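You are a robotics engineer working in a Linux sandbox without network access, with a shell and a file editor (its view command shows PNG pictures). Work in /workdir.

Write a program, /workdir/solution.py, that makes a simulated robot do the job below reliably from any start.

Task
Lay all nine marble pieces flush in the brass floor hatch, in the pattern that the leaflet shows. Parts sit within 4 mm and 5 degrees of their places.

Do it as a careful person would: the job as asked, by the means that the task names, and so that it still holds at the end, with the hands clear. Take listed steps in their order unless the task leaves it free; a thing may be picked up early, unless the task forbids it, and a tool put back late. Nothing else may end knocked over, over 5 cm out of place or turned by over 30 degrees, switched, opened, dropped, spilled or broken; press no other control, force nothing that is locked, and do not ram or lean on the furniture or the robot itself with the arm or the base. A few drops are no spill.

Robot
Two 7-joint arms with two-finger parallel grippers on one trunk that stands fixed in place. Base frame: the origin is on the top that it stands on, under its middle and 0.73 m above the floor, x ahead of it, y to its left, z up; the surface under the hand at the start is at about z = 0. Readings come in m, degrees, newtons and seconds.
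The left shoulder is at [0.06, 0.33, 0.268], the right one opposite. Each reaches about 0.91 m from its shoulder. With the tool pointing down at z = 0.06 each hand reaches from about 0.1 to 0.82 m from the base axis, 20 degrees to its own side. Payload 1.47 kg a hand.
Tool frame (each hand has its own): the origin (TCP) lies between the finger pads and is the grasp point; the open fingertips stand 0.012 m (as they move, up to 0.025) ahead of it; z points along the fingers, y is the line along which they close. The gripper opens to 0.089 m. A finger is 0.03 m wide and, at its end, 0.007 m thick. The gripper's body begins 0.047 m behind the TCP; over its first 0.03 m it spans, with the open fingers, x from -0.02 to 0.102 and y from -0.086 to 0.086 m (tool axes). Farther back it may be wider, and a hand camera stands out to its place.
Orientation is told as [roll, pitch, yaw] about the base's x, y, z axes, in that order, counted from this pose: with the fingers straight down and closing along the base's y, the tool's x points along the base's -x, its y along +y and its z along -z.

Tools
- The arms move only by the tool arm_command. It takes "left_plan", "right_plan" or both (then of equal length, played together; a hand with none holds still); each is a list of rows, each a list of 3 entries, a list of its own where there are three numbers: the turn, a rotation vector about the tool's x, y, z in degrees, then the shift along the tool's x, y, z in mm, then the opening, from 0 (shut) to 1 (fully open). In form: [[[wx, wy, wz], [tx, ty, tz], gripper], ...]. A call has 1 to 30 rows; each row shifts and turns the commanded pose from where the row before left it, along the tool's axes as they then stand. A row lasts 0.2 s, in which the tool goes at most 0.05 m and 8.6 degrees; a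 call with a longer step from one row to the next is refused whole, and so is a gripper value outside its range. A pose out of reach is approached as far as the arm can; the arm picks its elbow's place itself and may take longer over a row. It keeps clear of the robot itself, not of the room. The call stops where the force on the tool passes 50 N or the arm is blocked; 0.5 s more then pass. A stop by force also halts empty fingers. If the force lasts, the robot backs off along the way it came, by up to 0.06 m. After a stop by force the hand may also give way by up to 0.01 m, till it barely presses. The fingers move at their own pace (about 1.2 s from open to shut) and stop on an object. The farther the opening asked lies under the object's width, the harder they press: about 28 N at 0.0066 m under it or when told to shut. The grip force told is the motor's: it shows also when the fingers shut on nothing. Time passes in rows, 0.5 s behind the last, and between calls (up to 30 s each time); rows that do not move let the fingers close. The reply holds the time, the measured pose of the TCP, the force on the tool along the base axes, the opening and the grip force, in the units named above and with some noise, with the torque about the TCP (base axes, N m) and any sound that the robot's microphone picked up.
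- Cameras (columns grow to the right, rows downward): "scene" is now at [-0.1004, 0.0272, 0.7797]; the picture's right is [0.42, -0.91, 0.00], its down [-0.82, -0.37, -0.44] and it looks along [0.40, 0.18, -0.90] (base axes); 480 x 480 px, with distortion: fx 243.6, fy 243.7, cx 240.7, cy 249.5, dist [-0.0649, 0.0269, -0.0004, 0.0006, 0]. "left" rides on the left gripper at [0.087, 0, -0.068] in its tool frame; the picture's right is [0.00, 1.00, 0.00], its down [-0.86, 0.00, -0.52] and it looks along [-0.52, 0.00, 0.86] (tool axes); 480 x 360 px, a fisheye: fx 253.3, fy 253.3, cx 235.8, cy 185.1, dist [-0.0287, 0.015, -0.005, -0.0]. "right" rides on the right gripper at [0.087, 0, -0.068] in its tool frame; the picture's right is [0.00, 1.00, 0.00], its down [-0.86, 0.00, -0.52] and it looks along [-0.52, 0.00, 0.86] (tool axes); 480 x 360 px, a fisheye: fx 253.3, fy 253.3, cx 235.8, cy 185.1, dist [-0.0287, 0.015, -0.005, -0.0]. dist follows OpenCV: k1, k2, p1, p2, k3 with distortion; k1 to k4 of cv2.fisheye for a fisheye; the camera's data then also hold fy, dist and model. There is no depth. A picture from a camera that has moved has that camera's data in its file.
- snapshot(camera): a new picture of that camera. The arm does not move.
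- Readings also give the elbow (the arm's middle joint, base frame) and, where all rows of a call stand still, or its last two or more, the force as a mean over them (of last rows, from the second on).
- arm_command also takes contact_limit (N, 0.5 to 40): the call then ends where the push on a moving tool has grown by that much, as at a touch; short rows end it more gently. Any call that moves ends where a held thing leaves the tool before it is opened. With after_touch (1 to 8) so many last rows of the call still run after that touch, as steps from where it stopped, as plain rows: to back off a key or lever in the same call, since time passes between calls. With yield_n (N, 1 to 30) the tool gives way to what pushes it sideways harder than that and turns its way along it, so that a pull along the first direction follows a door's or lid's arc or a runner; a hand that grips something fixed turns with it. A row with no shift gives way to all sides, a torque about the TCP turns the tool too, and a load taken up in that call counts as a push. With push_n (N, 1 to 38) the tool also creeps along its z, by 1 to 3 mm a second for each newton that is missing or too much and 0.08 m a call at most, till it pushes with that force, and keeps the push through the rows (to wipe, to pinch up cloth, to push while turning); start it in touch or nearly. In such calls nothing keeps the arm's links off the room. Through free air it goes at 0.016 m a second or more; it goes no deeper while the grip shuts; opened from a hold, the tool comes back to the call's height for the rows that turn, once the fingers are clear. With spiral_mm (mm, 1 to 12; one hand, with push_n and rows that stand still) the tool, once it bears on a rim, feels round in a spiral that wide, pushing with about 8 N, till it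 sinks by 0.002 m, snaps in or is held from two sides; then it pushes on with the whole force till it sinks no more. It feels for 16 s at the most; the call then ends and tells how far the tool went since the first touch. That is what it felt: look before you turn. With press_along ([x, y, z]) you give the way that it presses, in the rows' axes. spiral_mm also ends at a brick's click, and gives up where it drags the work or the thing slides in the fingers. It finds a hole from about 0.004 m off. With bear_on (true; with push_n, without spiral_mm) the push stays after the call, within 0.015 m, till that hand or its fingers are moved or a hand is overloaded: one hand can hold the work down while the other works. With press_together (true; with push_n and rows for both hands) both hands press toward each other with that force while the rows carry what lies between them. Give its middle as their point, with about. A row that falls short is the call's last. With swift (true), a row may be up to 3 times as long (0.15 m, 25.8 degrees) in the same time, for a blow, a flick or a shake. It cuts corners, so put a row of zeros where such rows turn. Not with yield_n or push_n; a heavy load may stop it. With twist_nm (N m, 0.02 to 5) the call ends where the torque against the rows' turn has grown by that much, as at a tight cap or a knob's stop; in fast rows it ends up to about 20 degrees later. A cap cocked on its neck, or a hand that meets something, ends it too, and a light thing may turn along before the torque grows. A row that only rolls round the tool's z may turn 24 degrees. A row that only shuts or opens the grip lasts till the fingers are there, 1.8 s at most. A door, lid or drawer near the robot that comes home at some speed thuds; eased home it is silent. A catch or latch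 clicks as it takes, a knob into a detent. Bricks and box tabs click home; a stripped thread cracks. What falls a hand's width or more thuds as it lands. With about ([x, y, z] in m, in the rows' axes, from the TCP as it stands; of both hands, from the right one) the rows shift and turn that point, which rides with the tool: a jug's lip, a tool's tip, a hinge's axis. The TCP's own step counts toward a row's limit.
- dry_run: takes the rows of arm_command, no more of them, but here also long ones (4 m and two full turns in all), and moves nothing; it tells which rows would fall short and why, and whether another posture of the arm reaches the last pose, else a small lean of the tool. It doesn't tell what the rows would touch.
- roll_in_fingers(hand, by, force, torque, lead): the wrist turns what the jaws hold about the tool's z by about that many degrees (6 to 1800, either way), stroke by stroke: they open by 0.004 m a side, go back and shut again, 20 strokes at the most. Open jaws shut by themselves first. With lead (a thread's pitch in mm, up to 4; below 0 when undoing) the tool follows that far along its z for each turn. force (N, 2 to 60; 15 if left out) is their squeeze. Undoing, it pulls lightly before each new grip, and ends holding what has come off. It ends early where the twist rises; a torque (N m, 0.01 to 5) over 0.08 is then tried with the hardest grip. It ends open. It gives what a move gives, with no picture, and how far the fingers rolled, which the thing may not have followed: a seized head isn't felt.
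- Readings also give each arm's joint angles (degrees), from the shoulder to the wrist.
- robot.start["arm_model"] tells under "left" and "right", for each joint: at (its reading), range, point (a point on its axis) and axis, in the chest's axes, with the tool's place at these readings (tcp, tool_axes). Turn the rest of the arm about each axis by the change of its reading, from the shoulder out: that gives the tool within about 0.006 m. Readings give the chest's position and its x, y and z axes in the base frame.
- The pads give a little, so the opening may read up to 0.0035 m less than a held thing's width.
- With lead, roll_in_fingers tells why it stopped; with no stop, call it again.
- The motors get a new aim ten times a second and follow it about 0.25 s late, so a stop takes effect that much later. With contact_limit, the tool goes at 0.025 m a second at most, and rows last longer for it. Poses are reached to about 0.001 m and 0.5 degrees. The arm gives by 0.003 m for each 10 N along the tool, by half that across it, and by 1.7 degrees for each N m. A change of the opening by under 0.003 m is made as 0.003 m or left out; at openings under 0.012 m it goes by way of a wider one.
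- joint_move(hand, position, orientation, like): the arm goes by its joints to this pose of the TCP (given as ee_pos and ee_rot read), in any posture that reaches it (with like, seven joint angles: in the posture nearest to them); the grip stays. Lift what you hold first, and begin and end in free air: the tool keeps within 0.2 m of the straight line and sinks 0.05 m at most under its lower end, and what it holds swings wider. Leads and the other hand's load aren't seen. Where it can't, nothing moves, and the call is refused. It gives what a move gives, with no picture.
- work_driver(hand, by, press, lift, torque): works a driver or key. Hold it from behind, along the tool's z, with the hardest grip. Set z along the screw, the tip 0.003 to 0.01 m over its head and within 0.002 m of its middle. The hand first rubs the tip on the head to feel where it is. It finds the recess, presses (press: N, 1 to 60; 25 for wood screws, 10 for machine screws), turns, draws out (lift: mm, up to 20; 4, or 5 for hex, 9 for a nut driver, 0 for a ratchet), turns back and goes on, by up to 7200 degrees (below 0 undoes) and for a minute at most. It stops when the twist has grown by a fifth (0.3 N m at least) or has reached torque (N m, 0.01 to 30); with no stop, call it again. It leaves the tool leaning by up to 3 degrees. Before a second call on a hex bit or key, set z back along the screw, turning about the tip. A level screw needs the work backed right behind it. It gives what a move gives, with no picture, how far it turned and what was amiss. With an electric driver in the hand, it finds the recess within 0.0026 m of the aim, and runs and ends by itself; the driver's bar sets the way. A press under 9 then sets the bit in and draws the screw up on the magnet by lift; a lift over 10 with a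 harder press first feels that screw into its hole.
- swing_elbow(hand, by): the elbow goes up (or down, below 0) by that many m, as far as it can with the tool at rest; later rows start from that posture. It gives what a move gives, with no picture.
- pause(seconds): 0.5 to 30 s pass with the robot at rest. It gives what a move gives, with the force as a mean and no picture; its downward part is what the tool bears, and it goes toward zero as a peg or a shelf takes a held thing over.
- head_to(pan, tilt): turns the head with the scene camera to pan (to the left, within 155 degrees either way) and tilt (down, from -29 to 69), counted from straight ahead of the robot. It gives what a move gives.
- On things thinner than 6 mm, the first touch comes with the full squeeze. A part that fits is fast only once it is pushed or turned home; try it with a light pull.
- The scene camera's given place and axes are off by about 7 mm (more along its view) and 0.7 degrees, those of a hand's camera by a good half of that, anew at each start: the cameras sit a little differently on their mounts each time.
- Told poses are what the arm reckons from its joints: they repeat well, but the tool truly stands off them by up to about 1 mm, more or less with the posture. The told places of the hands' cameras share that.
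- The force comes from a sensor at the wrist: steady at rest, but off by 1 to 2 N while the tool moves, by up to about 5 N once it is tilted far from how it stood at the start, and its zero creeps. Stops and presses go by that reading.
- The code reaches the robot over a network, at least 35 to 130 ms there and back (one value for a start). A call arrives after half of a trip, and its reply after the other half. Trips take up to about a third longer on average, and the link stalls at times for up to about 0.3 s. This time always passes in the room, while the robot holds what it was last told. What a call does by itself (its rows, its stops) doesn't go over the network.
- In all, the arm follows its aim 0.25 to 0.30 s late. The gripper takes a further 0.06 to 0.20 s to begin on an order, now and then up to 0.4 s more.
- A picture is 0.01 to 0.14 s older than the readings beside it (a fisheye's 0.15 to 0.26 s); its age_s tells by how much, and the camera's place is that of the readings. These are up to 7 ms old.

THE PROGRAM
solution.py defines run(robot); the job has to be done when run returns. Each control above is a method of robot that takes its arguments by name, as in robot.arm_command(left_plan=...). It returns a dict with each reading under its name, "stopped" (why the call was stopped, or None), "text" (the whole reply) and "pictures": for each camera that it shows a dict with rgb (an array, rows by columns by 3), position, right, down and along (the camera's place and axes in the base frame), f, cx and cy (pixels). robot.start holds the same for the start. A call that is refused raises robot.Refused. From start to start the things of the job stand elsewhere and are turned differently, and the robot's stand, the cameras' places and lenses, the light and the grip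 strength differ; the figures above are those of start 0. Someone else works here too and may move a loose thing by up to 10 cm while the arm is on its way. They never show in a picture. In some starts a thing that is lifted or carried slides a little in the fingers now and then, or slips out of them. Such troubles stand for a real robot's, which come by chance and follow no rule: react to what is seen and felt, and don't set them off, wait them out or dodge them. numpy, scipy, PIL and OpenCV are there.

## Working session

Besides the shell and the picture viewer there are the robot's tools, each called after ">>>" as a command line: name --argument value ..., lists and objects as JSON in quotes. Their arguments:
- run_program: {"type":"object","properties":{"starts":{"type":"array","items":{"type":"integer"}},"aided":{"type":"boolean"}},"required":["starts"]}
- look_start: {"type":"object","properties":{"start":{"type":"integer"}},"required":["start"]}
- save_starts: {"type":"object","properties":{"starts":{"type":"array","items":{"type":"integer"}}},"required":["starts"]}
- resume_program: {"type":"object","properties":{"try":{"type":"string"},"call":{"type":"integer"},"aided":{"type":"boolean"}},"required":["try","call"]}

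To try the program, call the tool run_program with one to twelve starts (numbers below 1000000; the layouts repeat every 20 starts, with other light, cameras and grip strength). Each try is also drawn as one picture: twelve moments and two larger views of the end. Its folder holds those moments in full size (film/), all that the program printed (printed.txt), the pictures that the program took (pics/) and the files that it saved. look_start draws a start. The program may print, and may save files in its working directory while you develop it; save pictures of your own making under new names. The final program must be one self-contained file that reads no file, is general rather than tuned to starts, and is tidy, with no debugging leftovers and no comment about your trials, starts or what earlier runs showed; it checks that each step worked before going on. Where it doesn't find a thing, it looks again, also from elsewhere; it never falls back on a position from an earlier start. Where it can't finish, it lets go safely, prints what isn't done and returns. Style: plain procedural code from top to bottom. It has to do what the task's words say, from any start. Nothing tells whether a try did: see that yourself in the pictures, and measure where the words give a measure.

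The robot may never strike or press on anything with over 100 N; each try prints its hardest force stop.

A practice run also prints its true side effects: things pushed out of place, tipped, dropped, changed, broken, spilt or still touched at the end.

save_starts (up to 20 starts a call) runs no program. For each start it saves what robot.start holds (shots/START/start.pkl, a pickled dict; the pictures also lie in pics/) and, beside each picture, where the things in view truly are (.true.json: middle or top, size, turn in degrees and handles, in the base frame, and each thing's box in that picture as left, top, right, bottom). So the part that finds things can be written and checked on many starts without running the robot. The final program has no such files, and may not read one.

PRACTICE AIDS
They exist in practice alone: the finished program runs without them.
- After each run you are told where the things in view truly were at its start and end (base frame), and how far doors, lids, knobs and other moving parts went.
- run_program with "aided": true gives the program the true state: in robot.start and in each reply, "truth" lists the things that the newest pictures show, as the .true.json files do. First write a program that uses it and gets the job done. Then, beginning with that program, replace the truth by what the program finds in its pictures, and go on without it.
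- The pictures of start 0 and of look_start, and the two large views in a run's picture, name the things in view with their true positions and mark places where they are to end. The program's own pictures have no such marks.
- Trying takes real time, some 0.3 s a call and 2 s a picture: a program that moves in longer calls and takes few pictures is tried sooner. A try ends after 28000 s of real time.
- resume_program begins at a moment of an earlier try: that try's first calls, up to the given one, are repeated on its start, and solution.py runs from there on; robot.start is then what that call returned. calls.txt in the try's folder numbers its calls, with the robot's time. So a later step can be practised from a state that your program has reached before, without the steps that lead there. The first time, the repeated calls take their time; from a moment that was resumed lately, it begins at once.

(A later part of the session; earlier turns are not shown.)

```bash
cd /workdir && cat src/f_handle.py
```

```text
# ---------------------------------------------------------------- choosing a piece and a grasp

WIDTH = {kind: np.ptp(outline[:, 1]) for kind, outline in OUTLINE.items()}
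JAW_PLAY = 10 * MM
# The fingertips take only the top of a piece, so that its lower part can enter the hatch.
GRIP_DEPTH = 9 * MM
# Leans of the tool and depths of the grip: for cramped spots, and for pieces that lie half sunk between others.
OTHER_GRIPS = [(lean, 12 * MM) for lean in (15, -15, 30, 45)] + [(0, 5 * MM)]


def grasp_pose(kind, turn, offset=0.0, lean=0.0, depth=GRIP_DEPTH):
    """The tool's pose in a piece's frame, with the fingertips that deep below the piece's top."""
    tip = THICK / 2 - depth + 15 * MM * abs(np.sin(np.radians(lean)))
    return pose(yaw=turn) @ pose(offset, 0, tip, 0, lean) @ pose(z=fingertip_reach(WIDTH[kind])) @ DOWN


def finger_points(kind):
    """The room that the fingers need beside a piece, as points in the tool frame."""
    half, tip = WIDTH[kind] / 2, fingertip_reach(WIDTH[kind])
    pad = lattice((-15 * MM, 15 * MM), (half + MM, half + JAW_PLAY / 2 + 8 * MM), (tip, tip - 24 * MM), 6 * MM)
    return np.vstack([pad, pad * [1, -1, 1]])


def trouble(hand, tool):
    """The awkwardness of a tool pose, and more for each time that it has failed."""
    return awkwardness(hand, tool) + 3 * sum(h == hand and mismatch(T, tool) < 20 * MM for h, T in known["failed"])


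def spins(kind):
    """The turns that leave a kind's outline as it is."""
    return [pose(yaw=turn) for turn in ((0, 90, 180, 270) if kind == "diamond" else (0,))]


def others_than(index):
    return laid_pieces() + known["loose"][:index] + known["loose"][index + 1:]


def turns_of(kind):
    return (0, 180) if kind == "strip" else (0, 90, 180, 270)


def grasps_of(kind, T, others, grips):
    """The grasps on a piece that have room for the fingers, as (cost, grasp)."""
    offsets = {"strip": (0, 0.015, -0.015, 0.03, -0.03), "diamond": (0,)}.get(kind, (0, 0.012, -0.012))
    grasps = []
    for turn in turns_of(kind):
        for offset in offsets:
            for lean, depth in grips:
                grasp = grasp_pose(kind, turn, offset, lean, depth)
                room = room_by_pieces(apply(T @ grasp, finger_points(kind)), others)
                if room > 0:
                    cost = 2 * max(0.0, 1 - room / (5 * MM)) + 80 * abs(offset) + abs(lean) / 30 + 3 * (depth < GRIP_DEPTH)
                    grasps.append((cost + tilt_of(T) / 100, grasp))
    return grasps


def hatch_footprint():
    return apply(known["hatch"], at_height(RIM_OUTER * SQUARE, 0.0))[:, :2]


def best_plan(indices, places):
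    """The best way to take one of the loose pieces to one of the places, as (piece, hand, grasp, place).

    A piece that can't go straight there is first fetched to a better spot; its place is then None.
    """
    plans = []
    for index in indices:
        kind, T = known["loose"][index]
        for grips, targets in (([(0, GRIP_DEPTH)], [p for p in places if PLACES[p][1] == kind]), (OTHER_GRIPS, [])):
            for cost, grasp in grasps_of(kind, T, others_than(index), grips):
                for hand in SIDE:
                    pick = cost + trouble(hand, T @ grasp) + 0.3 * (hand != known["busy"])
                    plans.append((pick + 8, index, hand, grasp, None))
                    for place in targets if pick < np.inf else ():
                        put = min(trouble(hand, in_hatch(PLACES[place][2] @ S @ grasp)) for S in spins(kind))
                        plans.append((pick + put, index, hand, grasp, place))
    best = min(plans, key=lambda plan: plan[0], default=(np.inf,))
    return best[1:] if best[0] < np.inf else None


# ---------------------------------------------------------------- picking

def sight_piece(views, index):
    """Measures a loose piece anew. Tells whether it still lies where it was thought to."""
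    kind, before = known["loose"][index]
    T, support = fit_piece(views[-1:], kind, before, any_way_round=len(views) == 1)
    if support < 0.55 or sum(not has_colour(view, kind, T) for view in views) > 1:
        known["doubted"].append(known["loose"].pop(index))
        note_pieces(views[-1:], around(before))
        return False
    T = fit_piece(views, kind, T)[0] if len(views) > 1 else T
    known["loose"][index] = (kind, T)
    return mismatch(level_pose(before, 0.0), level_pose(T, 0.0)) < 25 * MM


def at_rest(T):
    """The pose of a flat piece with its height set to that of the table's or a board's top, if it is near."""
    z = min((THICK / 2, THICK), key=lambda level: abs(level - T[2, 3]))
    return level_pose(T, z) if tilt_of(T) < 0.5 and abs(z - T[2, 3]) < 3 * MM else T


def holding(hand, kind):
    return known["opening"][hand] < WIDTH[kind] and abs(reading(hand, "gripper_width") - WIDTH[kind] + MM) < 4 * MM


def viewpoint(hand, tool, number):
    """The poses to look from on the way to a grasp: from either side of the piece, then from close by."""
    distance, swing = ((0.11, 30), (0.07, -30), (0.04, 0))[number]
    wrist = wrist_angle(hand, tool)
    swung = backed_off(tool, distance) @ pose(yaw=wrist - np.clip(wrist + swing, 0, 360))
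    return swung if awkwardness(hand, swung) < np.inf else backed_off(tool, distance)


def pick(robot, hand, index, grasp):
    """Takes a piece that the hand hovers over. Gives its pose in the tool frame, or None."""
    kind, views = known["loose"][index][0], []
    for number in range(3):
        if number > 0:
            move(robot, hand, [viewpoint(hand, known["loose"][index][1] @ grasp, number)], settle=1)
        views.append(look(robot, hand))
        if not sight_piece(views, index):
            return None
    tool = at_rest(known["loose"][index][1]) @ grasp
    if creep(robot, hand, [backed_off(tool, 14 * MM)], 4, 15 * MM):
        creep(robot, hand, [tool])
    if mismatch(tool_pose(hand), tool) < 4 * MM:
        set_opening(robot, hand, WIDTH[kind] - 12 * MM)
        if holding(hand, kind):
            slide = step_of(inverse(tool) @ tool_pose(hand)) * [1, 0, 1, 0, 1, 0]
            del known["loose"][index]
            move(robot, hand, [backed_off(tool, 12 * MM)], step=6 * MM)
            return inverse(grasp @ nudge(slide))
        set_opening(robot, hand, WIDTH[kind] + JAW_PLAY)
    move(robot, hand, [backed_off(tool_pose(hand), 45 * MM)])
    return None


def sight_held(view, kind, held):
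    """Measures how the piece sits in the fingers, where it may have slid or pivoted. None if it isn't seen."""
    tool, axes = view["tool"], np.abs(held[:3, :3].T)
    best = (None, 0.45)
    for slide, pivot, roll, bonus in ((0.5 * MM, 0.5, 0.4, 0.0), (4 * MM, 6, 2, -0.05)):
        doubt = np.concatenate([axes @ [slide, 0.7 * MM, slide], axes @ [roll, pivot, 0.5]])
        T, support = fit([view], EDGES[kind], tool @ held, doubt)
        seen = inverse(tool) @ T
        if support + bonus > best[1] and seen[2, 3] > held[2, 3] - 3 * MM:
            best = (seen, support + bonus)
    return best[0]


def let_go(robot, hand, kind):
    """Opens just so far that the piece slides down between the pads, and withdraws."""
    set_opening(robot, hand, WIDTH[kind] + 2.5 * MM)
    set_opening(robot, hand, WIDTH[kind] + 8 * MM)
    move(robot, hand, [backed_off(tool_pose(hand), 22 * MM)], step=11 * MM)


def put_down(robot, hand, kind, held):
    """Lowers the held piece onto whatever lies under it and lets go."""
    tool = tool_pose(hand)
    if creep(robot, hand, [raised(tool, THICK + 6 * MM - (tool @ held)[2, 3])], 2.5, 4 * MM):
        creep(robot, hand, [raised(tool, THICK / 2 - 2 * MM - (tool @ held)[2, 3])], 2.5)
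    if holding(hand, kind):
        known["loose"].append((kind, tool_pose(hand) @ held))
    let_go(robot, hand, kind)


def set_aside(robot, hand, kind, held):
    """Puts the held piece down on the nearest free spot where it is easy to take upright."""
    now = tool_pose(hand) @ held
    things = [footprint(k, T) for k, T in known["loose"]] + [hatch_footprint()]
    spots = []
    for x in np.arange(0.18, 0.45, 0.015):
        for y in known["hatch"][1, 3] + np.arange(-0.36, 0.36, 0.015):
            for yaw in (yaw_of(now), yaw_of(now) + wrap(90 - yaw_of(now), 180)):
                T = pose(x, y, THICK, yaw)
                room = min(gap_between(footprint(kind, T), other) for other in things)
                if room > 22 * MM:
                    ease = min(awkwardness(h, T @ grasp_pose(kind, turn)) for h in SIDE for turn in (0, 180))
                    cost = ease + awkwardness(hand, T @ inverse(held)) + 3 * mismatch(now, T) - 10 * min(room, 0.04)
                    spots.append((cost, T @ inverse(held)))
    for _, tool in sorted(spots, key=lambda spot: spot[0])[:40:4]:
        if travel(robot, hand, raised(tool, 30 * MM), tool[2, 3] + 40 * MM, apply(held, corners(kind)), [tool]):
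            break
        if not holding(hand, kind):
            return
    put_down(robot, hand, kind, held)


# ---------------------------------------------------------------- laying

# How far toward the middle of the hatch the pieces of each step enter, where there is room for that.
ENTRY_MARGIN = MM * np.array([2.0, 0.0, 2.5, 0.0, 0.0])
# Where a push on a piece's inner faces ends, in the piece's frame; x points back from the face.
PUSH_ENDS = {"strip": [pose(0, 11 * MM, 0, 90)],
             "white": [pose(-22.5 * MM, 2 * MM, 0, 180), pose(2 * MM, -22.5 * MM, 0, -90)],
             "black": [pose(-13.5 * MM, -13.5 * MM, 0, -135)], "diamond": []}
SHUT_TIPS = lattice((-15 * MM, 15 * MM), (-7 * MM, 7 * MM), (fingertip_reach(0.0), 0.0), 5 * MM)


def inward(T, by):
    return pose(*(-by * unit(T[:2, 3]))) @ T


def align(robot, hand, kind, held, target):
    """Brings the held piece to hover over the target, a pose in the hatch's frame.

    Gives the piece's pose in the tool frame, or None where it can't be laid as it is held.
    """
    for attempt in range(6):
        tool = in_hatch(target) @ inverse(held)
        hover = raised(tool, THICK + 4 * MM)
        way = mismatch(hover, tool_pose(hand))
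        if tilt_of(tool) > 8:
            return None
        if attempt > 0 and way < 3 * MM:
            return held
        if way > 35 * MM:
            arrived = travel(robot, hand, raised(hover, 16 * MM), CARRY_HEIGHT, apply(held, corners(kind)), [tool])
        else:
            arrived = move(robot, hand, [raised(hover, 3 * MM), hover], 4 * MM, settle=1, contact_limit=4)
        if not arrived or not holding(hand, kind):
            return None
        view = look(robot, hand)
        held = sight_held(view, kind, held)
        if held is None or not follow_hatch(cover(view, apply(view["tool"] @ held, corners(kind)))):
            return None
    return None


def seat(robot, hand, kind, goal):
    """Lowers the held piece to the goal, giving way to what pushes it sideways. Tells whether it got there."""
    move(robot, hand, [raised_to(goal, tool_pose(hand)[2, 3] - MM)], settle=3)
    free = wrench(hand)
    creep(robot, hand, [goal])
    aim, felt, stalls = goal.copy(), np.zeros(6), 0
    for push in range(12):
        x, y, z = tool_pose(hand)[:3, 3]
        aim = pose(yaw=2 * felt[5]) @ aim
        aim[:3, 3] = x + 0.25 * MM * felt[0], y + 0.25 * MM * felt[1], max(goal[2, 3], z - (2.2 + 0.15 * push) * MM)
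        move(robot, hand, [aim], 1.5 * MM, settle=3)
        felt, height = wrench(hand) - free, tool_pose(hand)[2, 3]
        sideways, tipping = np.linalg.norm(felt[:2]), np.linalg.norm(felt[3:5])
        stalls = stalls + 1 if height > z - 0.2 * MM else 0
        if not holding(hand, kind) or tipping > 0.27 or felt[2] > 13:
            return False
        if height < goal[2, 3] + 1.2 * MM and felt[2] < 3.5 and sideways < 2.5 and tipping < 0.12:
            return True
        if stalls == 3:
            break
    return False


def fingertip(T, heading, height):
    """The tool's pose with its shut fingertips over a pose in the hatch's frame, that high over the rim."""
    x, y, _ = in_hatch(T)[:3, 3]
    return upright(x, y, RIM_TOP + height + fingertip_reach(0.0), heading)


def press_home(robot, hand, place):
    """Presses on a place with shut fingers. Tells whether a piece lies there level with the rim."""
    flush = fingertip(inward(PLACES[place][2], 2 * MM), heading_of(tool_pose(hand)), 0.0)
    set_opening(robot, hand, 0.0)
    creep(robot, hand, [raised(flush, 18 * MM), raised(flush, 8 * MM)], 4, 5 * MM)
    for force in (10, 22):
        creep(robot, hand, [raised(flush, -force * 0.35 * MM)], force)
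        proud = tool_pose(hand)[2, 3] - flush[2, 3]
        if proud < 1.5 * MM:
            break
    move(robot, hand, [raised(flush, max(proud, 0.0) + 12 * MM)])
    return abs(proud) < 1.8 * MM


def snug(robot, hand, place):
    """Pushes a piece in the hatch out against the rim or the border, wherever the fingertips fit beside it.

    Tells whether it got there.
    """
    _, kind, T = PLACES[place]
    for face in PUSH_ENDS[kind]:
        ways = []
        for turn, half in ((90, 7 * MM), (-90, 7 * MM), (0, 15 * MM), (180, 15 * MM)):
            heading = yaw_of(in_hatch(T @ face)) + turn
            start, end = (fingertip(T @ face @ pose(x=half + gap), heading, -7 * MM) for gap in (12 * MM, 0.0))
            if room_by_pieces(apply(start, SHUT_TIPS), laid_pieces(but=place)) > 2 * MM:
                ways.append((awkwardness(hand, end) + 5 * mismatch(start, tool_pose(hand)), start, end))
        cost, start, end = min(ways, key=lambda way: way[0], default=(np.inf, None, None))
        if cost == np.inf:
            continue
        known["opening"][hand] = 0.0
        over = raised(start, 19 * MM)
        if not travel(robot, hand, over, over[2, 3], onward=[start]):
            continue
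        if creep(robot, hand, [start], 4, 3 * MM):
            creep(robot, hand, [end], 6)
        short = np.linalg.norm((tool_pose(hand) - end)[:3, 3])
        move(robot, hand, [pose(*(0.25 * (start - end)[:3, 3])) @ raised(tool_pose(hand), by) for by in (0.0, 19 * MM)])
        if short > 4 * MM:
            return False
    return True


def make_flush(robot, hand, place):
    """Presses the piece under the hand home and pushes it outward; where both work, its place counts as filled."""
    move(robot, hand, [raised_to(tool_pose(hand), RIM_TOP + THICK + 30 * MM)])
    if press_home(robot, hand, place) and snug(robot, hand, place):
        known["laid"].append(place)


def lay(robot, hand, kind, held, place):
    """Brings the held piece into its place and lets go of it there, or else somewhere safe."""
    step, _, T = PLACES[place]
    entry = inward(T, ENTRY_MARGIN[step])
    spin = min(spins(kind), key=lambda S: trouble(hand, in_hatch(entry @ S) @ inverse(held)))
    tips = box([-15 * MM, 15 * MM], [-WIDTH[kind] / 2, WIDTH[kind] / 2], [fingertip_reach(WIDTH[kind])])
    for x, y in MM * np.array([(0, 0), (0, 0), (1.5, 0), (-1.5, 0), (0, 1.5), (0, -1.5)]):
        target = entry @ pose(x, y) @ spin
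        seen = align(robot, hand, kind, held, target)
        if seen is None:
            break
        held = seen
        tool = in_hatch(target) @ inverse(held)
        lift = RIM_TOP + 1.5 * MM - apply(tool, tips)[:, 2].min()
        if lift > THICK - 3 * MM:
            break
        if seat(robot, hand, kind, raised(tool, lift)):
            let_go(robot, hand, kind)
        if not holding(hand, kind):
            break
        move(robot, hand, [raised_to(tool_pose(hand), tool[2, 3] + THICK + 8 * MM)], 5 * MM)
    if holding(hand, kind):
        known["failed"].append((hand, in_hatch(T @ spin) @ inverse(held)))
        set_aside(robot, hand, kind, held)
        for other in known["laid"]:
            snug(robot, hand, other)
    elif apart(tool_pose(hand) @ held, in_hatch(T)) < 10 * MM:
        make_flush(robot, hand, place)


# ---------------------------------------------------------------- pieces that went astray

def lies_at(kind, T, place):
    """Whether a loose piece lies in a place, or is about to drop into it."""
    _, wanted, goal = PLACES[place]
    turn = min(abs(wrap(yaw_of(in_hatch(goal @ S)) - yaw_of(T))) for S in spins(wanted))
    return kind == wanted and apart(T, in_hatch(goal)) < 9 * MM and turn < 10 and T[2, 3] < RIM_TOP + 3 * MM


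def touch_pose(T):
    """The handiest way to set shut fingertips on a piece's middle, as (hand, tool pose)."""
    x, y, z = apply(T, np.array([0.0, 0.0, THICK / 2]))
    ways = [(hand, upright(x, y, z + fingertip_reach(0.0), yaw_of(T) + turn)) for hand in SIDE for turn in (0, 180)]
    return min(ways, key=lambda way: trouble(*way))


def hover_over(robot, T):
    """Brings shut fingertips over a piece. Gives the hand and the tool's pose at the touch, or None twice."""
    hand, tool = touch_pose(T)
    take_turn(robot, hand)
    known["opening"][hand] = 0.0
    arrived = travel(robot, hand, raised(tool, 25 * MM), 0.1, onward=[tool])
    known["failed"].append((hand, tool))
    return (hand, tool) if arrived else (None, None)


def drag_clear(robot, index):
    """Drags a piece that leaves no room for the fingers by its top, to where it leaves more."""
    others = others_than(index)
    kind, T = known["loose"].pop(index)
    waist = at_height(along_outline(OUTLINE[kind], 8 * MM)[0], 0.0)

    def gain(shift):
        moved = pose(*shift) @ T
        fingers = max(room_by_pieces(apply(moved @ grasp_pose(kind, turn), finger_points(kind)), others)
                      for turn in turns_of(kind))
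        way = min(room_by_pieces(apply(pose(*(shift * share)) @ T, waist), others) for share in (0.5, 1))
        return min(fingers, 5 * MM) + 3 * min(way, 0.0) - 0.1 * np.linalg.norm(shift)

    shifts = [length * np.array([np.cos(a), np.sin(a)])
              for length in (0.008, 0.016, 0.024, 0.035) for a in np.radians(yaw_of(known["hatch"]) + np.arange(0, 360, 22.5))]
    shift = max(shifts, key=gain)
    hand, tool = hover_over(robot, T)
    if hand is None:
        return
    if creep(robot, hand, [raised(tool, -5 * MM)], 3, 2 * MM):
        known["doubted"] += [(kind, T)] * 2
    else:
        pressed = raised(tool_pose(hand), -2 * MM)
        move(robot, hand, [pressed], settle=1)
        move(robot, hand, [pose(*(1.25 * shift)) @ pressed], 3 * MM, contact_limit=15)
    move(robot, hand, [raised(tool_pose(hand), 30 * MM)])
```

```bash
cd /workdir && cat src/b_fit.py src/c_find.py
```

```text
# ---------------------------------------------------------------- edge models

def edge_ring(outline, z, face, spacing, inward=False):
    """Rows of (point, direction, normal of the level face, normal of the side face) round an outline."""
    points, sides = along_outline(outline, spacing, 2.5 * MM)
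    normal = at_height(side_normals(outline)[sides], 0.0)
    level = np.tile([0.0, 0.0, face], (len(points), 1))
    return np.stack([at_height(points, z), np.cross([0, 0, 1], normal), level, -normal if inward else normal], 1)


def piece_edges(kind):
    spacing = {"strip": 4 * MM, "diamond": 2 * MM}.get(kind, 3 * MM)
    return np.vstack([edge_ring(OUTLINE[kind], face * THICK / 2, face, spacing) for face in (1, -1)])


def leaflet_edges():
    sheet = pose(pitch=-np.degrees(np.arctan2(LEAFLET[2, 2], LEAFLET[2, 0])))[:3, :3]
    return edge_ring((LEAFLET @ sheet)[:, :2], 0.0, 1, 10 * MM) @ sheet.T


EDGES = {kind: piece_edges(kind) for kind in OUTLINE}
EDGES["leaflet"] = leaflet_edges()
EDGES["hatch"] = np.vstack([edge_ring(RIM_OUTER * SQUARE, 0.0, 1, 5 * MM),
                            edge_ring(RIM_INNER * SQUARE, 0.0, 1, 5 * MM, inward=True),
                            edge_ring(RIM_OUTER * SQUARE, -RIM_TOP, -1, 10 * MM)])


# ---------------------------------------------------------------- pictures

def to_pixels(view, points):
    """Projects base frame points through the view's lens."""
    local = (points - view["pose"][:3, 3]) @ view["pose"][:3, :3]
    x, y, z = local[..., 0], local[..., 1], local[..., 2]
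    k = view["dist"]
    if view["model"] == "fisheye":
        radius = np.maximum(np.hypot(x, y), 1e-9)
        angle = np.arctan2(radius, z)
        a2 = angle * angle
        scale = angle * (1 + a2 * (k[0] + a2 * (k[1] + a2 * (k[2] + a2 * k[3])))) / radius
        u, v = x * scale, y * scale
    else:
        a, b = x / np.maximum(z, 1e-3), y / np.maximum(z, 1e-3)
        r2 = a * a + b * b
        scale = 1 + r2 * (k[0] + r2 * (k[1] + r2 * k[4]))
        u = a * scale + 2 * k[2] * a * b + k[3] * (r2 + 2 * a * a)
        v = b * scale + 2 * k[3] * a * b + k[2] * (r2 + 2 * b * b)
    return np.stack([view["f"] * u + view["cx"], view["fy"] * v + view["cy"]], -1)


def sample(image, pixels, how=cv2.INTER_LINEAR):
    flat = np.clip(pixels, -999, 9999).astype(np.float32).reshape(len(pixels), -1, 2)
    return cv2.remap(image, flat, None, how).reshape(pixels.shape[:-1] + image.shape[2:])


def cover(view, points, margin=3):
    """The view with the convex body spanned by the points blanked out."""
    pairs = points[:, None, None] + np.linspace(0, 1, 5)[:, None] * (points[None, :, None] - points[:, None, None])
    hull = cv2.convexHull(np.round(to_pixels(view, pairs.reshape(-1, 3))).astype(np.int32))
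    clear = view["clear"].copy()
    cv2.fillConvexPoly(clear, hull, 0)
    cv2.polylines(clear, [hull], True, 0, 2 * margin)
    return dict(view, clear=clear)


def fingertip_reach(width):
    """How far the fingertips stand ahead of the TCP; the jaws swing on 55 mm links."""
    return np.sqrt((55 * MM) ** 2 - ((width - 19 * MM) / 2) ** 2) - 30 * MM


def box(xs, ys, zs):
    return np.array([[x, y, z] for x in xs for y in ys for z in zs])


def finger_boxes(width):
    """Boxes in the tool frame round each finger's pad and round its knuckle."""
    tip, boxes = fingertip_reach(width), []
    for side in (1, -1):
        inner = side * width / 2
        boxes.append(box([-16 * MM, 16 * MM], [inner, inner + side * 8 * MM], [tip, tip - 40 * MM]))
        boxes.append(np.vstack([box([-18 * MM, 18 * MM], [inner, inner + side * 16 * MM], [tip - 30 * MM]),
                                box([-20 * MM, 20 * MM], [side * 15 * MM, inner + side * 50 * MM], [-47 * MM])]))
    return boxes


def make_view(picture, mount=np.eye(4), tool=None, width=None):
    """A picture with its camera's pose and a mask of the pixels that show the room."""
    camera = np.eye(4)
    camera[:3, :3] = Rotation.from_matrix(np.column_stack([picture[k] for k in ("right", "down", "along")])).as_matrix()
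    camera[:3, 3] = picture["position"]
    rows, columns = picture["rgb"].shape[:2]
    clear = np.zeros((rows, columns), np.uint8)
    clear[4:-4, 4:-4] = 1
    view = {key: picture[key] for key in ("f", "fy", "cx", "cy", "dist", "model")}
    view.update(pose=camera @ mount, image=picture["rgb"].astype(np.float32), clear=clear, tool=tool)
    if tool is not None:
        v, u = np.mgrid[:rows, :columns]
        clear[(np.hypot(u - view["cx"], v - view["cy"]) > 245) | (v > rows - 30)] = 0
        for body in finger_boxes(width):
            view = cover(view, apply(tool, body), 4)
    return view


# ---------------------------------------------------------------- fitting a model to edges

PROFILE_STEP = 0.5


def trace(view, edges, T, reach):
    """Looks across each visible model edge.

    Gives the edge strength at offsets of -reach to reach pixels, and how many pixels the edge
    moves for a small step of the model's pose and of the camera's pose.
    """
    points = apply(T, edges[:, 0])
    to_eye = unit(view["pose"][:3, 3] - points) @ T[:3, :3]
    level, side = (to_eye * edges[:, 2]).sum(1), (to_eye * edges[:, 3]).sum(1)
    pixels = to_pixels(view, points)
    seen = ((level > 0) | (side > 0.12)) & (sample(view["clear"], pixels[:, None], cv2.INTER_NEAREST)[:, 0] > 0)
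    if not seen.any():
        return np.zeros((0, int(2 * reach / PROFILE_STEP) + 1)), np.zeros((0, 6)), np.zeros((0, 6)), edges[:0]
    points, pixels, edges = points[seen], pixels[seen], edges[seen]
    slope = np.stack([to_pixels(view, points + 1e-4 * axis) - pixels for axis in T[:3, :3].T], 2) / 1e-4
    tangent = unit(np.einsum("nij,nj->ni", slope, edges[:, 1]))
    normal = tangent[:, ::-1] * [1, -1]
    offsets = np.arange(-reach - 1, reach + 1.01, PROFILE_STEP)
    grid = (pixels[:, None, None] + offsets[:, None, None] * normal[:, None, None]
            + np.arange(-2, 3)[:, None] * tangent[:, None, None])
    colour = np.sqrt(np.maximum(sample(view["image"], grid, cv2.INTER_CUBIC).mean(2), 0) + 10)
    strength = np.linalg.norm(colour[:, 4:] - colour[:, :-4], axis=2)
    pull = np.einsum("ni,nij->nj", normal, slope)
    by_model = np.hstack([pull, np.cross(edges[:, 0], pull)])
    in_camera = inverse(view["pose"]) @ T
    pull = pull @ in_camera[:3, :3].T
    by_camera = -np.hstack([pull, np.cross(apply(in_camera, edges[:, 0]), pull)])
    return strength, by_model, by_camera, edges


def peaks(strength):
    """The strength at its local maxima, and their offsets in pixels."""
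    before, middle, after = strength[:, :-2], strength[:, 1:-1], strength[:, 2:]
    height = np.where((middle >= before) & (middle > after), middle, 0.0)
    fine = 0.5 * (before - after) / np.minimum(before - 2 * middle + after, -1e-6)
    offset = (np.arange(middle.shape[1]) - middle.shape[1] // 2 + np.clip(fine, -1, 1)) * PROFILE_STEP
    return height, offset


def weight_of(height):
    """Counts a clear edge as 1 and grain as 0."""
    return height ** 2 / (height ** 2 + 0.6 ** 2)


def nearest_edges(strength):
    """For each profile the offset of the edge that belongs to it, and how clear that edge is."""
    height, offset = peaks(strength)
    best = np.argmax(weight_of(height) * np.exp(-offset ** 2 / 4.5), 1)
    rows = np.arange(len(best))
    return offset[rows, best], weight_of(height[rows, best])


def search_step(traces, spread, pixel_tolerance, random):
    """The pose step, among many drawn within the spread, that lays most of the model on edges."""
    height, _ = peaks(np.vstack([t[0] for t in traces]))
    slopes = np.vstack([t[1] for t in traces])
    bins = np.arange(height.shape[1])
    bell = np.exp(-0.5 * ((bins[:, None] - bins) * PROFILE_STEP / pixel_tolerance) ** 2)
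    reward = np.pad((weight_of(height)[:, None, :] * bell).max(2), ((0, 0), (1, 1)))
    rows = np.arange(len(reward))

    def score(steps):
        columns = np.rint(steps @ slopes.T / PROFILE_STEP).astype(int) + reward.shape[1] // 2
        return reward[rows, np.clip(columns, 0, reward.shape[1] - 1)].mean(1) - 0.002 * ((steps / spread) ** 2).sum(1)

    steps = random.normal(size=(1500, 6)) * spread
    steps[0] = 0
    for scale in (0.5, 0.35, 0.25, 0.15, 0.1, 0.05):
        best = steps[np.argsort(-score(steps))[:40]]
        scatter = random.normal(size=(600, 6)) * spread * scale * (random.random((600, 6)) < 0.6)
        steps = np.vstack([best, np.repeat(best, 15, 0) + scatter])
    return steps[np.argmax(score(steps))]


def fit(views, edges, guess, doubt):
    """Fits a model to the views, from a guess with that doubt along and about the model's three axes.

    Gives the pose and the share of the model's visible edges that the pictures bear out.
    """
    spread = np.concatenate([doubt[:3], np.radians(doubt[3:])]) + 1e-6
    random = np.random.default_rng(0)
    T = guess
    for scale, tolerance in ((1.0, 1.5), (0.4, 0.9)):
        slopes = np.vstack([trace(view, edges, T, 1)[1] for view in views])
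        if len(slopes) < 12:
            return guess, 0.0
        reach = int(np.clip(3 * np.linalg.norm(slopes * spread * scale, axis=1).mean(), 3, 30))
        T = T @ nudge(search_step([trace(view, edges, T, reach) for view in views], spread * scale, tolerance, random))
    for _ in range(6):
        traces = [trace(view, edges, T, 3) for view in views]
        slopes = np.vstack([t[1] for t in traces])
        if len(slopes) < 12:
            return guess, 0.0
        offset, clarity = nearest_edges(np.vstack([t[0] for t in traces]))
        weight = clarity / (1 + (offset / 0.6) ** 2)
        drift = step_of(inverse(guess) @ T)
        T = T @ nudge(np.linalg.solve(slopes.T * weight @ slopes + np.diag(1 / spread ** 2),
                                      slopes.T @ (weight * offset) - drift / spread ** 2))
    return T, float(np.mean(clarity * np.exp(-offset ** 2 / 2)))


def fit_mount(views, hatch):
    """Finds how a hand camera truly sits on its mount from several views of the hatch."""
    own = [fit([view], EDGES["hatch"], hatch, [4 * MM, 4 * MM, 4 * MM, 0.3, 0.3, 1]) for view in views]
    usable = [(view, T) for view, (T, support) in zip(views, own) if support > 0.4]
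    if len(usable) < 3:
        return None
    rows, wanted = [], []
    for view, T in usable:
        strength, by_model, by_camera, _ = trace(view, EDGES["hatch"], T, 3)
        offset, clarity = nearest_edges(strength)
        weight = np.sqrt(clarity / (1 + (offset / 0.6) ** 2))
        rows.append(np.hstack([by_model, by_camera]) * weight[:, None])
        wanted.append((offset + by_model @ step_of(inverse(hatch) @ T)) * weight)
    spread = np.array([0.02, 0.02, 0.5 * MM, 1e-5, 1e-5, 0.1] + [4 * MM] * 3 + [0.007] * 3)
    step = np.linalg.lstsq(np.vstack(rows + [np.diag(3 / spread)]), np.concatenate(wanted + [np.zeros(12)]), rcond=None)[0]
    return nudge(step[6:]), hatch @ nudge(step[:6])


# ---------------------------------------------------------------- finding things

WORKSPACE = np.array([[0.0, -0.5], [0.64, 0.72]])
CELL = 2 * MM


def likeness(kind, rgb):
    """A value that is higher by 1 or more on a thing of this kind than on what lies round it."""
    tone = np.sqrt(np.maximum(rgb, 0) + 10)
    if kind == "hatch":
        return (tone[..., 1] - tone[..., 2]) / 1.5
    if kind == "white":
        return tone.min(-1) / 1.3
    if kind == "black":
        return -tone.max(-1) / 1.3
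    return (tone[..., 0] - tone[..., 1]) / 0.8


def probes(kind):
    """Pairs of points just inside and just outside the outline of a kind."""
    outline = RIM_OUTER * SQUARE if kind == "hatch" else OUTLINE[kind]
    spacing, gap = {"hatch": (20 * MM, 5 * MM), "strip": (10 * MM, 3 * MM)}.get(kind, (8 * MM, 3 * MM))
    points, sides = along_outline(outline, spacing, 5 * MM)
    normals = side_normals(outline)[sides]
    return at_height(points - gap * normals, 0.0), at_height(points + gap * normals, 0.0)


def contrast(view, kind, T):
    """The share of a piece's outline along which the view shows the right step in colour."""
    inner, outer = (to_pixels(view, apply(T, p + [0, 0, THICK / 2]))[:, None] for p in probes(kind))
    seen = (sample(view["clear"], inner, cv2.INTER_NEAREST) & sample(view["clear"], outer, cv2.INTER_NEAREST)) > 0
    step = likeness(kind, sample(view["image"], inner)) - likeness(kind, sample(view["image"], outer))
    return float(np.mean(np.clip(step, -0.5, 1) * seen))


def shade(view, kind, T):
    """The typical tone of a piece's top, or None where little of it is in view."""
    points = np.vstack([probes(kind)[0] * scale for scale in (0.4, 0.8)]) + [0, 0, THICK / 2]
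    pixels = to_pixels(view, apply(T, points))[:, None]
    seen = sample(view["clear"], pixels, cv2.INTER_NEAREST)[:, 0] > 0
    return np.median(np.sqrt(sample(view["image"], pixels)[seen, 0] + 10), 0) if seen.mean() > 0.3 else None


def has_colour(view, kind, T):
    """Whether the view shows the kind's colour at that pose: amber is redder than brass, the tiles are grey."""
    tone = shade(view, kind, T)
    if tone is None:
        return False
    if kind in ("strip", "diamond"):
        return tone[0] / tone[1] > view["brass"] + 0.045
    pale = tone.mean() > 0.85 * np.sqrt(np.median(view["image"][view["clear"] > 0]) + 10)
    return np.ptp(tone) < 2.4 and pale == (kind == "white")


def candidates(view, kind, count, area=WORKSPACE):
    """The places in the area where the view, seen from above, looks most like the kind: (score, x, y, yaw)."""
    pad = 64
    xs, ys = (np.arange(low - pad * CELL, high + pad * CELL, CELL) for low, high in area.T)
    pixels = to_pixels(view, np.stack(np.broadcast_arrays(xs[:, None], ys, RIM_TOP), -1))
    seen = sample(view["clear"], pixels, cv2.INTER_NEAREST) > 0
    value = np.where(seen, likeness(kind, sample(view["image"], pixels)), np.nan).astype(np.float32)
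    shape = (len(xs) - 2 * pad, len(ys) - 2 * pad)
    best, best_yaw = np.zeros(shape, np.float32), np.zeros(shape)
    period, step = {"hatch": (90, 3), "strip": (360, 4), "diamond": (90, 15)}.get(kind, (360, 10))
    for yaw in range(0, period, step):
        inner, outer = (np.rint(apply(pose(yaw=yaw), p)[:, :2] / CELL).astype(int) + pad for p in probes(kind))
        score = np.zeros(shape, np.float32)
        for (a, b), (c, d) in zip(inner, outer):
            difference = value[a:a + shape[0], b:b + shape[1]] - value[c:c + shape[0], d:d + shape[1]]
            score += np.clip(cv2.patchNaNs(difference, 0.0), -0.5, 1)
        best_yaw[score > best] = yaw
        best = np.maximum(best, score)
    best = cv2.GaussianBlur(best / len(inner), (0, 0), 0.7)
    found = []
    for _ in range(count):
        i, j = np.unravel_index(np.argmax(best), shape)
        if best[i, j] > 0.45:
            found.append((float(best[i, j]), xs[i + pad], ys[j + pad], best_yaw[i, j]))
        cv2.circle(best, (int(j), int(i)), 14, 0, -1)
    return found


def find_hatch(view):
    """The pose of the middle of the hatch's rim, with its x axis as near to straight ahead as may be."""
    for score, x, y, yaw in candidates(view, "hatch", 1):
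        if score > 0.6:
            return pose(x, y, RIM_TOP, wrap(yaw, 90))
    return None


def find_leaflet(view):
    """The pose of the middle of the leaflet's foot, from the pale sheet's outline round its drawings."""
    along, up = np.linspace(0.05, 0.95, 9), LEAFLET[3] - LEAFLET[0]
    spots = [(u, v) for u in along for v in (0, 1)] + [(u, v) for u in (0, 1) for v in along]
    outward = np.array([[(u == 1) - 1.0 * (u == 0), (v == 1) - 1.0 * (v == 0)] for u, v in spots]) * [0.02, 0.03]
    inner, outer = (LEAFLET[0] + (np.array(spots) + sign * outward) @ [LEAFLET[1] - LEAFLET[0], up] for sign in (-0.6, 1))
    drawings = LEAFLET[0] + np.array([[u, v] for u in (0.14, 0.38, 0.62, 0.86) for v in (0.2, 0.62)]) @ [
        LEAFLET[1] - LEAFLET[0], up]
    tone = np.sqrt(view["image"] + 10)
    bright = tone.sum(2)
    warm = cv2.GaussianBlur(tone[..., 0] - tone[..., 2], (0, 0), 2)
    warm -= np.median(warm)
    feet = np.array([[x, y, 0] for x in np.arange(0.3, 0.75, 0.006) for y in np.arange(-0.3, 0.6, 0.008)])
    best = (0.45, None)
    for yaw in range(-36, 37, 3):
        spots_in, spots_out, spots_drawn = (to_pixels(view, feet[:, None] + apply(pose(yaw=yaw), p))
                                            for p in (inner, outer, drawings))
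        score = 0.7 * np.clip((sample(bright, spots_in) - sample(bright, spots_out)) / 3, -0.5, 1).mean(1)
        score += 0.3 * np.clip(sample(warm, spots_drawn), 0, 1).mean(1)
        if score.max() > best[0]:
            best = (score.max(), pose(*feet[np.argmax(score)], yaw))
    return best[1]


def support_of(fitted):
    return fitted[1]


def level_pose(T, z):
    return pose(T[0, 3], T[1, 3], z, yaw_of(T))


def fit_piece(views, kind, guess, shift=3 * MM, any_way_round=False):
    """Fits a loose piece, which may lie flat or lean on something. Gives its pose and support."""
    turns = {"strip": (0, 180), "diamond": (0,)}.get(kind, (0, 90, 180, 270)) if any_way_round else (0,)
    doubt = [shift, shift, 3 * MM, 10, 4, 2] if kind == "strip" else [shift, shift, 3 * MM, 9, 9, 5]
    first = max((fit(views, EDGES[kind], guess @ pose(yaw=turn), doubt) for turn in turns), key=support_of)
    leaning, support = max(first, fit(views, EDGES[kind], first[0], doubt), key=support_of)
    flat = fit(views, EDGES[kind], level_pose(leaning, leaning[2, 3]), [1.5 * MM, 1.5 * MM, 3 * MM, 0, 0, 1.5])
    # What leans stands on the table or higher, and rises by at least the thickness of a board.
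    underside = apply(leaning, at_height(OUTLINE[kind], -THICK / 2))[:, 2]
    if np.ptp(underside) > 6 * MM and underside.min() > -3 * MM and support > support_of(flat) + 0.04:
        return leaning, support
    return flat


def gap_between(a, b):
    """The width of the gap between two convex outlines; below 0 where they overlap."""
    def beyond(first, second):
        normals = side_normals(first)
        return ((second @ normals.T).min(0) - (first * normals).sum(1)).max()
    return max(beyond(a, b), beyond(b, a))


def footprint(kind, T):
    outline = apply(T, at_height(OUTLINE[kind], 0.0))[:, :2]
    return outline if T[2, 2] > 0 else outline[::-1]


def find_pieces(views, kind, count, taken, area=WORKSPACE):
    """Up to count pieces of a kind, best first, that do not coincide with any of the taken (kind, pose)."""
    guesses = []
    for score, x, y, yaw in sorted((c for view in views for c in candidates(view, kind, count + 5, area)), reverse=True):
        guess = pose(x, y, RIM_TOP - THICK / 2, yaw)
        if not any(apart(guess, other) < 8 * MM for other in guesses + [T for k, T in taken if k == kind]):
            guesses.append(guess)
    scored = []
    for guess in guesses[:2 * count + 4]:
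        T, support = fit_piece(views, kind, guess, 4 * MM, any_way_round=True)
        colour = max(contrast(view, kind, T) * has_colour(view, kind, T) for view in views)
        if support > 0.6 and colour > 0.55 and -2 * MM < T[2, 3] < 50 * MM:
            scored.append((support + colour, T))
    found = []
    for _, T in sorted(scored, key=lambda s: -s[0]):
        others = taken + [(kind, other) for other in found]
        if all(gap_between(footprint(kind, T), footprint(k, other)) > -6 * MM or T[2, 3] > other[2, 3] + 7 * MM
               for k, other in others):
            found.append(T)
    return found[:count]
```

```bash
cd /workdir && cat hooks.py watch.py build.sh p dev.py mkexp.py; ls; ls runs | tail -20
```

```text
# ---- development recorder
import pickle as _pk, time as _tm, traceback as _tb, sys as _sys
_LOG=[]; _N=[0]; _TRUTH=[None]
_KIND={'amber border strip':'strip','white marble tile':'white','black marble tile':'black','amber diamond':'diamond','floor hatch':'hatch','leaflet':'leaflet'}
def _d(T):
    if isinstance(T,np.ndarray) and T.shape==(4,4):
        if T[2,2]<0: T=T@DOWN
        e=Rotation.from_matrix(T[:3,:3]).as_euler('xyz',degrees=True)
        return '[%.1f %.1f %.1f|y%.1f r%.1f p%.1f]'%(*(T[:3,3]*1000),e[2],e[0],e[1])
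    if isinstance(T,dict): return 'view%s'%T.get('n','') if 'image' in T else '{'+', '.join('%s:%s'%(k,_d(v)) for k,v in T.items())+'}'
    if isinstance(T,(list,tuple)): return '('+', '.join(_d(x) for x in T)+')'
    if isinstance(T,(float,np.floating)): return '%.4g'%T
    if isinstance(T,np.ndarray): return 'arr'
    if hasattr(T,'Refused'): return ''
    return str(T)
class _Rob:
    def __init__(s,r): s.r=r; s.start=r.start; s.Refused=r.Refused
    def __getattr__(s,name):
        def f(**kw):
            out=getattr(s.r,name)(**kw); _N[0]+=1
            if name=='snapshot':
                h=kw['camera']
                _LOG.append(dict(n=_N[0],hand=h,tag=_sys._getframe(2).f_code.co_name,pic=out['pictures'][h],truth=out.get('truth'),r={k:v for k,v in known['reading'].items() if k not in('pictures','text','truth')},
                    known=_pk.loads(_pk.dumps({k:v for k,v in known.items() if k!='reading'}))))
                if out.get('truth'):
                    now={}
                    for t in out['truth']:
                        if t['name'] in _KIND: now[(_KIND[t['name']],tuple(t['centre']),t['yaw'],t['tilt'])]=1
                    if _TRUTH[0] is None: _TRUTH[0]={}
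                    new=[k for k in now if k not in _TRUTH[0]]; _TRUTH[0].update(now)
                    if new: print('   #%d TRUTH'%_N[0],new)
            elif name=='dry_run':
                if 'fall short' in out['text']: print('   #%d dry'%_N[0],out['text'][:200])
            elif name in('arm_command','joint_move'):
                h=kw.get('hand') or ('left' if 'left_plan' in kw else 'right')
                if out['stopped'] or 'sound' in out['text'] or 'heard' in out['text'] or 'fall short' in out['text'] or 'fell short' in out['text']:
                    print('   #%d'%_N[0],name,h,out[h+'_ee_pos'],'w',out[h+'_gripper_width'],'F',out[h+'_wrist_force'],(out['stopped'] or '')[:110],[l for l in out['text'].split('\n') if 'sound' in l or 'heard' in l or 'short' in l])
            return out
        return f
def _watch(name,after=None):
    g=globals()[name]
    def f(*a,**k):
        r=g(*a,**k)
        print('#%d'%_N[0],name,_d([x for x in a if not isinstance(x,_Rob)]),'->',_d(r),after() if after else '')
        return r
    globals()[name]=f
_make=make_view
def make_view(*a,**k):
    return dict(_make(*a,**k),n=_N[0])
for _n,_a in _WATCH: 
    if _n in globals(): _watch(_n,_a)
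_run=run
def run(robot):
    t=_tm.time()
    try: _run(_Rob(robot))
    except Exception: print(_tb.format_exc())
    print('END calls',_N[0],'real',round(_tm.time()-t),'laid',known['laid'])
    for l in _LOG: l['pic']=dict(l['pic'],rgb=cv2.imencode('.png',l['pic']['rgb'])[1])
    _pk.dump(_LOG,open('log.pkl','wb'))
    print(' '*3000)

_H=lambda:_d(inverse(in_hatch(np.eye(4)))@tool_pose(known['busy']))
_WATCH=[('spot_hatch',lambda:_d([known['hatch'],known['leaflet']])),('calibrate',lambda:_d([known['mount'],known['hatch'],known['leaflet']])),('note_pieces',lambda:_d(known['loose'])),
 ('sight_piece',lambda:_d(_PF[0])),('pick',None),('sight_held',None),('follow_hatch',lambda:_d(known['hatch'])),('best_plan',None),('lay',lambda:_d(known['laid'])),('set_aside',lambda:_d(known['loose'][-1:])),
 ('seat',None),('press_home',None),('snug',None),('search',None),('inspect',lambda:_d(known['laid'])),
 ('creep',lambda:_H()+' w%.4f'%reading(known['busy'],'gripper_width')+str(reading(known['busy'],'wrist_force'))),('drag_clear',None),('advance',lambda:'='*20)]
_PF=[None]; _fp=fit_piece
def fit_piece(*a,**k):
    _PF[0]=_fp(*a,**k); return _PF[0]
_wr=wrench
def wrench(h):
    w=_wr(h); print('      w',_H(),np.round(w,2).tolist()); return w
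#!/bin/bash
cd /workdir; cat src/[a-z]_*.py > solution.py
if [ "$1" = dev ]; then cat watch.py hooks.py >> solution.py; fi
python3 -m py_compile solution.py && wc -l solution.py
#!/bin/bash
# p RUN START [from] [to]
grep -v '^ *$' /workdir/runs/$1_start$2/printed.txt | sed -e 's/stopped in row [0-9]* (\(left\|right\) hand): //' -e 's/the force on the tool changed by as much as was asked.*/TOUCH/' -e 's/ r-\?0.0 p-\?0.0//g' | cut -c1-${W:-190} | sed -n "${3:-1},${4:-\$}p"
import pickle,glob,time,json
from PIL import Image
for f in sorted(glob.glob('/workdir/src/[a-z]_*.py')): exec(compile(open(f).read(),f,'exec'))
DOWN=np.diag([-1.,1,-1,1])
def tool_of(r,h):
    a=r[h+'_ee_rot']; return pose(*r[h+'_ee_pos'],yaw=a[2],pitch=a[1],roll=a[0])@DOWN
def lview(l,mount=np.eye(4)):
    h=l['hand']
    if h=='scene': return make_view(l['pic'])
    return make_view(l['pic'],mount,tool_of(l['r'],h),l['r'][h+'_gripper_width'])
def draw(view,items,S=3,crop=None,mask=True):
    im=cv2.resize(view['image'],None,fx=S,fy=S,interpolation=cv2.INTER_CUBIC).clip(0,255).astype(np.uint8)
    if mask:
        c,_=cv2.findContours(cv2.resize(view['clear'],None,fx=S,fy=S,interpolation=cv2.INTER_NEAREST),cv2.RETR_LIST,cv2.CHAIN_APPROX_NONE); cv2.drawContours(im,c,-1,(0,160,255),1)
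    for edges,T in items:
        e=trace(view,edges,T,3)[3]
        for u in to_pixels(view,apply(T,e[:,0])): cv2.circle(im,tuple(np.round(((u+0.5)*S-0.5)*8).astype(int)),8,(0,255,0),-1,cv2.LINE_AA,3)
    if crop:
        u=(to_pixels(view,items[0][1][:3,3])*S).astype(int); im=np.pad(im,((crop,crop),(crop,crop),(0,0))); u=np.clip(u,0,[im.shape[1]-2*crop,im.shape[0]-2*crop]); im=im[u[1]:u[1]+2*crop,u[0]:u[0]+2*crop]
    return im
def sheet(ims,n,name='v/a.png'):
    ims=list(ims); ims+=[ims[0]*0]*(-len(ims)%n)
    Image.fromarray(np.vstack([np.hstack(ims[i:i+n]) for i in range(0,len(ims),n)])).save('/workdir/'+name)
def desc(T):
    e=Rotation.from_matrix(T[:3,:3]).as_euler('xyz',degrees=True)
    return '[%.2f %.2f %.2f] yaw %.2f roll %.2f pitch %.2f'%(*(T[:3,3]*1000),e[2],e[0],e[1])
KIND={'amber border strip':'strip','white marble tile':'white','black marble tile':'black','amber diamond':'diamond'}
def load(run):
    L=pickle.load(open(glob.glob('/workdir/runs/%s*/log.pkl'%run)[0],'rb'))
    for l in L: l['pic']['rgb']=cv2.imdecode(l['pic']['rgb'],1)
    return {l['n']:l for l in L}
def kview(l): return dict(lview(l,l['known']['mount'].get(l['hand'],np.eye(4))),brass=l['known'].get('brass',{}).get(l['hand'],1.13))
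def zoom(l,u,v,r=50,S=8,g=0.6):
    im=np.pad(l['pic']['rgb'],((r,r),(r,r),(0,0)))[v:v+2*r,u:u+2*r].astype(np.float32)
    return (255*(cv2.resize(im,None,fx=S,fy=S,interpolation=cv2.INTER_CUBIC).clip(0,255)/255)**g).astype(np.uint8)
"""usage: mkexp.py RUN CALL expfile  -> solution.py that restores `known` from that run's log and runs exp's run()"""
import sys,pickle,glob,base64,subprocess
run,call,exp=sys.argv[1],int(sys.argv[2]),sys.argv[3]
L=pickle.load(open(glob.glob('/workdir/runs/%s*/log.pkl'%run)[0],'rb'))
l=[l for l in L if l['n']<=call][-1]
src=''.join(open(f).read() for f in sorted(glob.glob('/workdir/src/[a-z]_*.py')))
k=dict(l['known'],reading=l['r'])
src+='\nimport pickle,base64\nknown.update(pickle.loads(base64.b64decode(%r)))\n'%base64.b64encode(pickle.dumps(k))
src+=open(exp).read()+open('/workdir/watch.py').read()+open('/workdir/hooks.py').read()
open('/workdir/solution.py','w').write(src)
__pycache__
build.sh
cam.py
dev.py
dims.py
e1.py
e2.py
e3.py
e4.py
e5.py
e6.py
hooks.py
lint.py
mkexp.py
old
p
pics
probe_base.py
runs
shots
solution.py
src
start0
t1.py
t2.py
t3.py
t4.py
t5.py
t6.py
t7.py
t8.py
v
watch.py
002_start1
003_start8
004_start8
005_start1
006_start16
007_start16
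008_start16
009_start16
010_start16
011_start16
011_start2
011_start3
012_start16
013_start16
013_start3
014_start16
015_start13
015_start19
015_start3
015_start8
```

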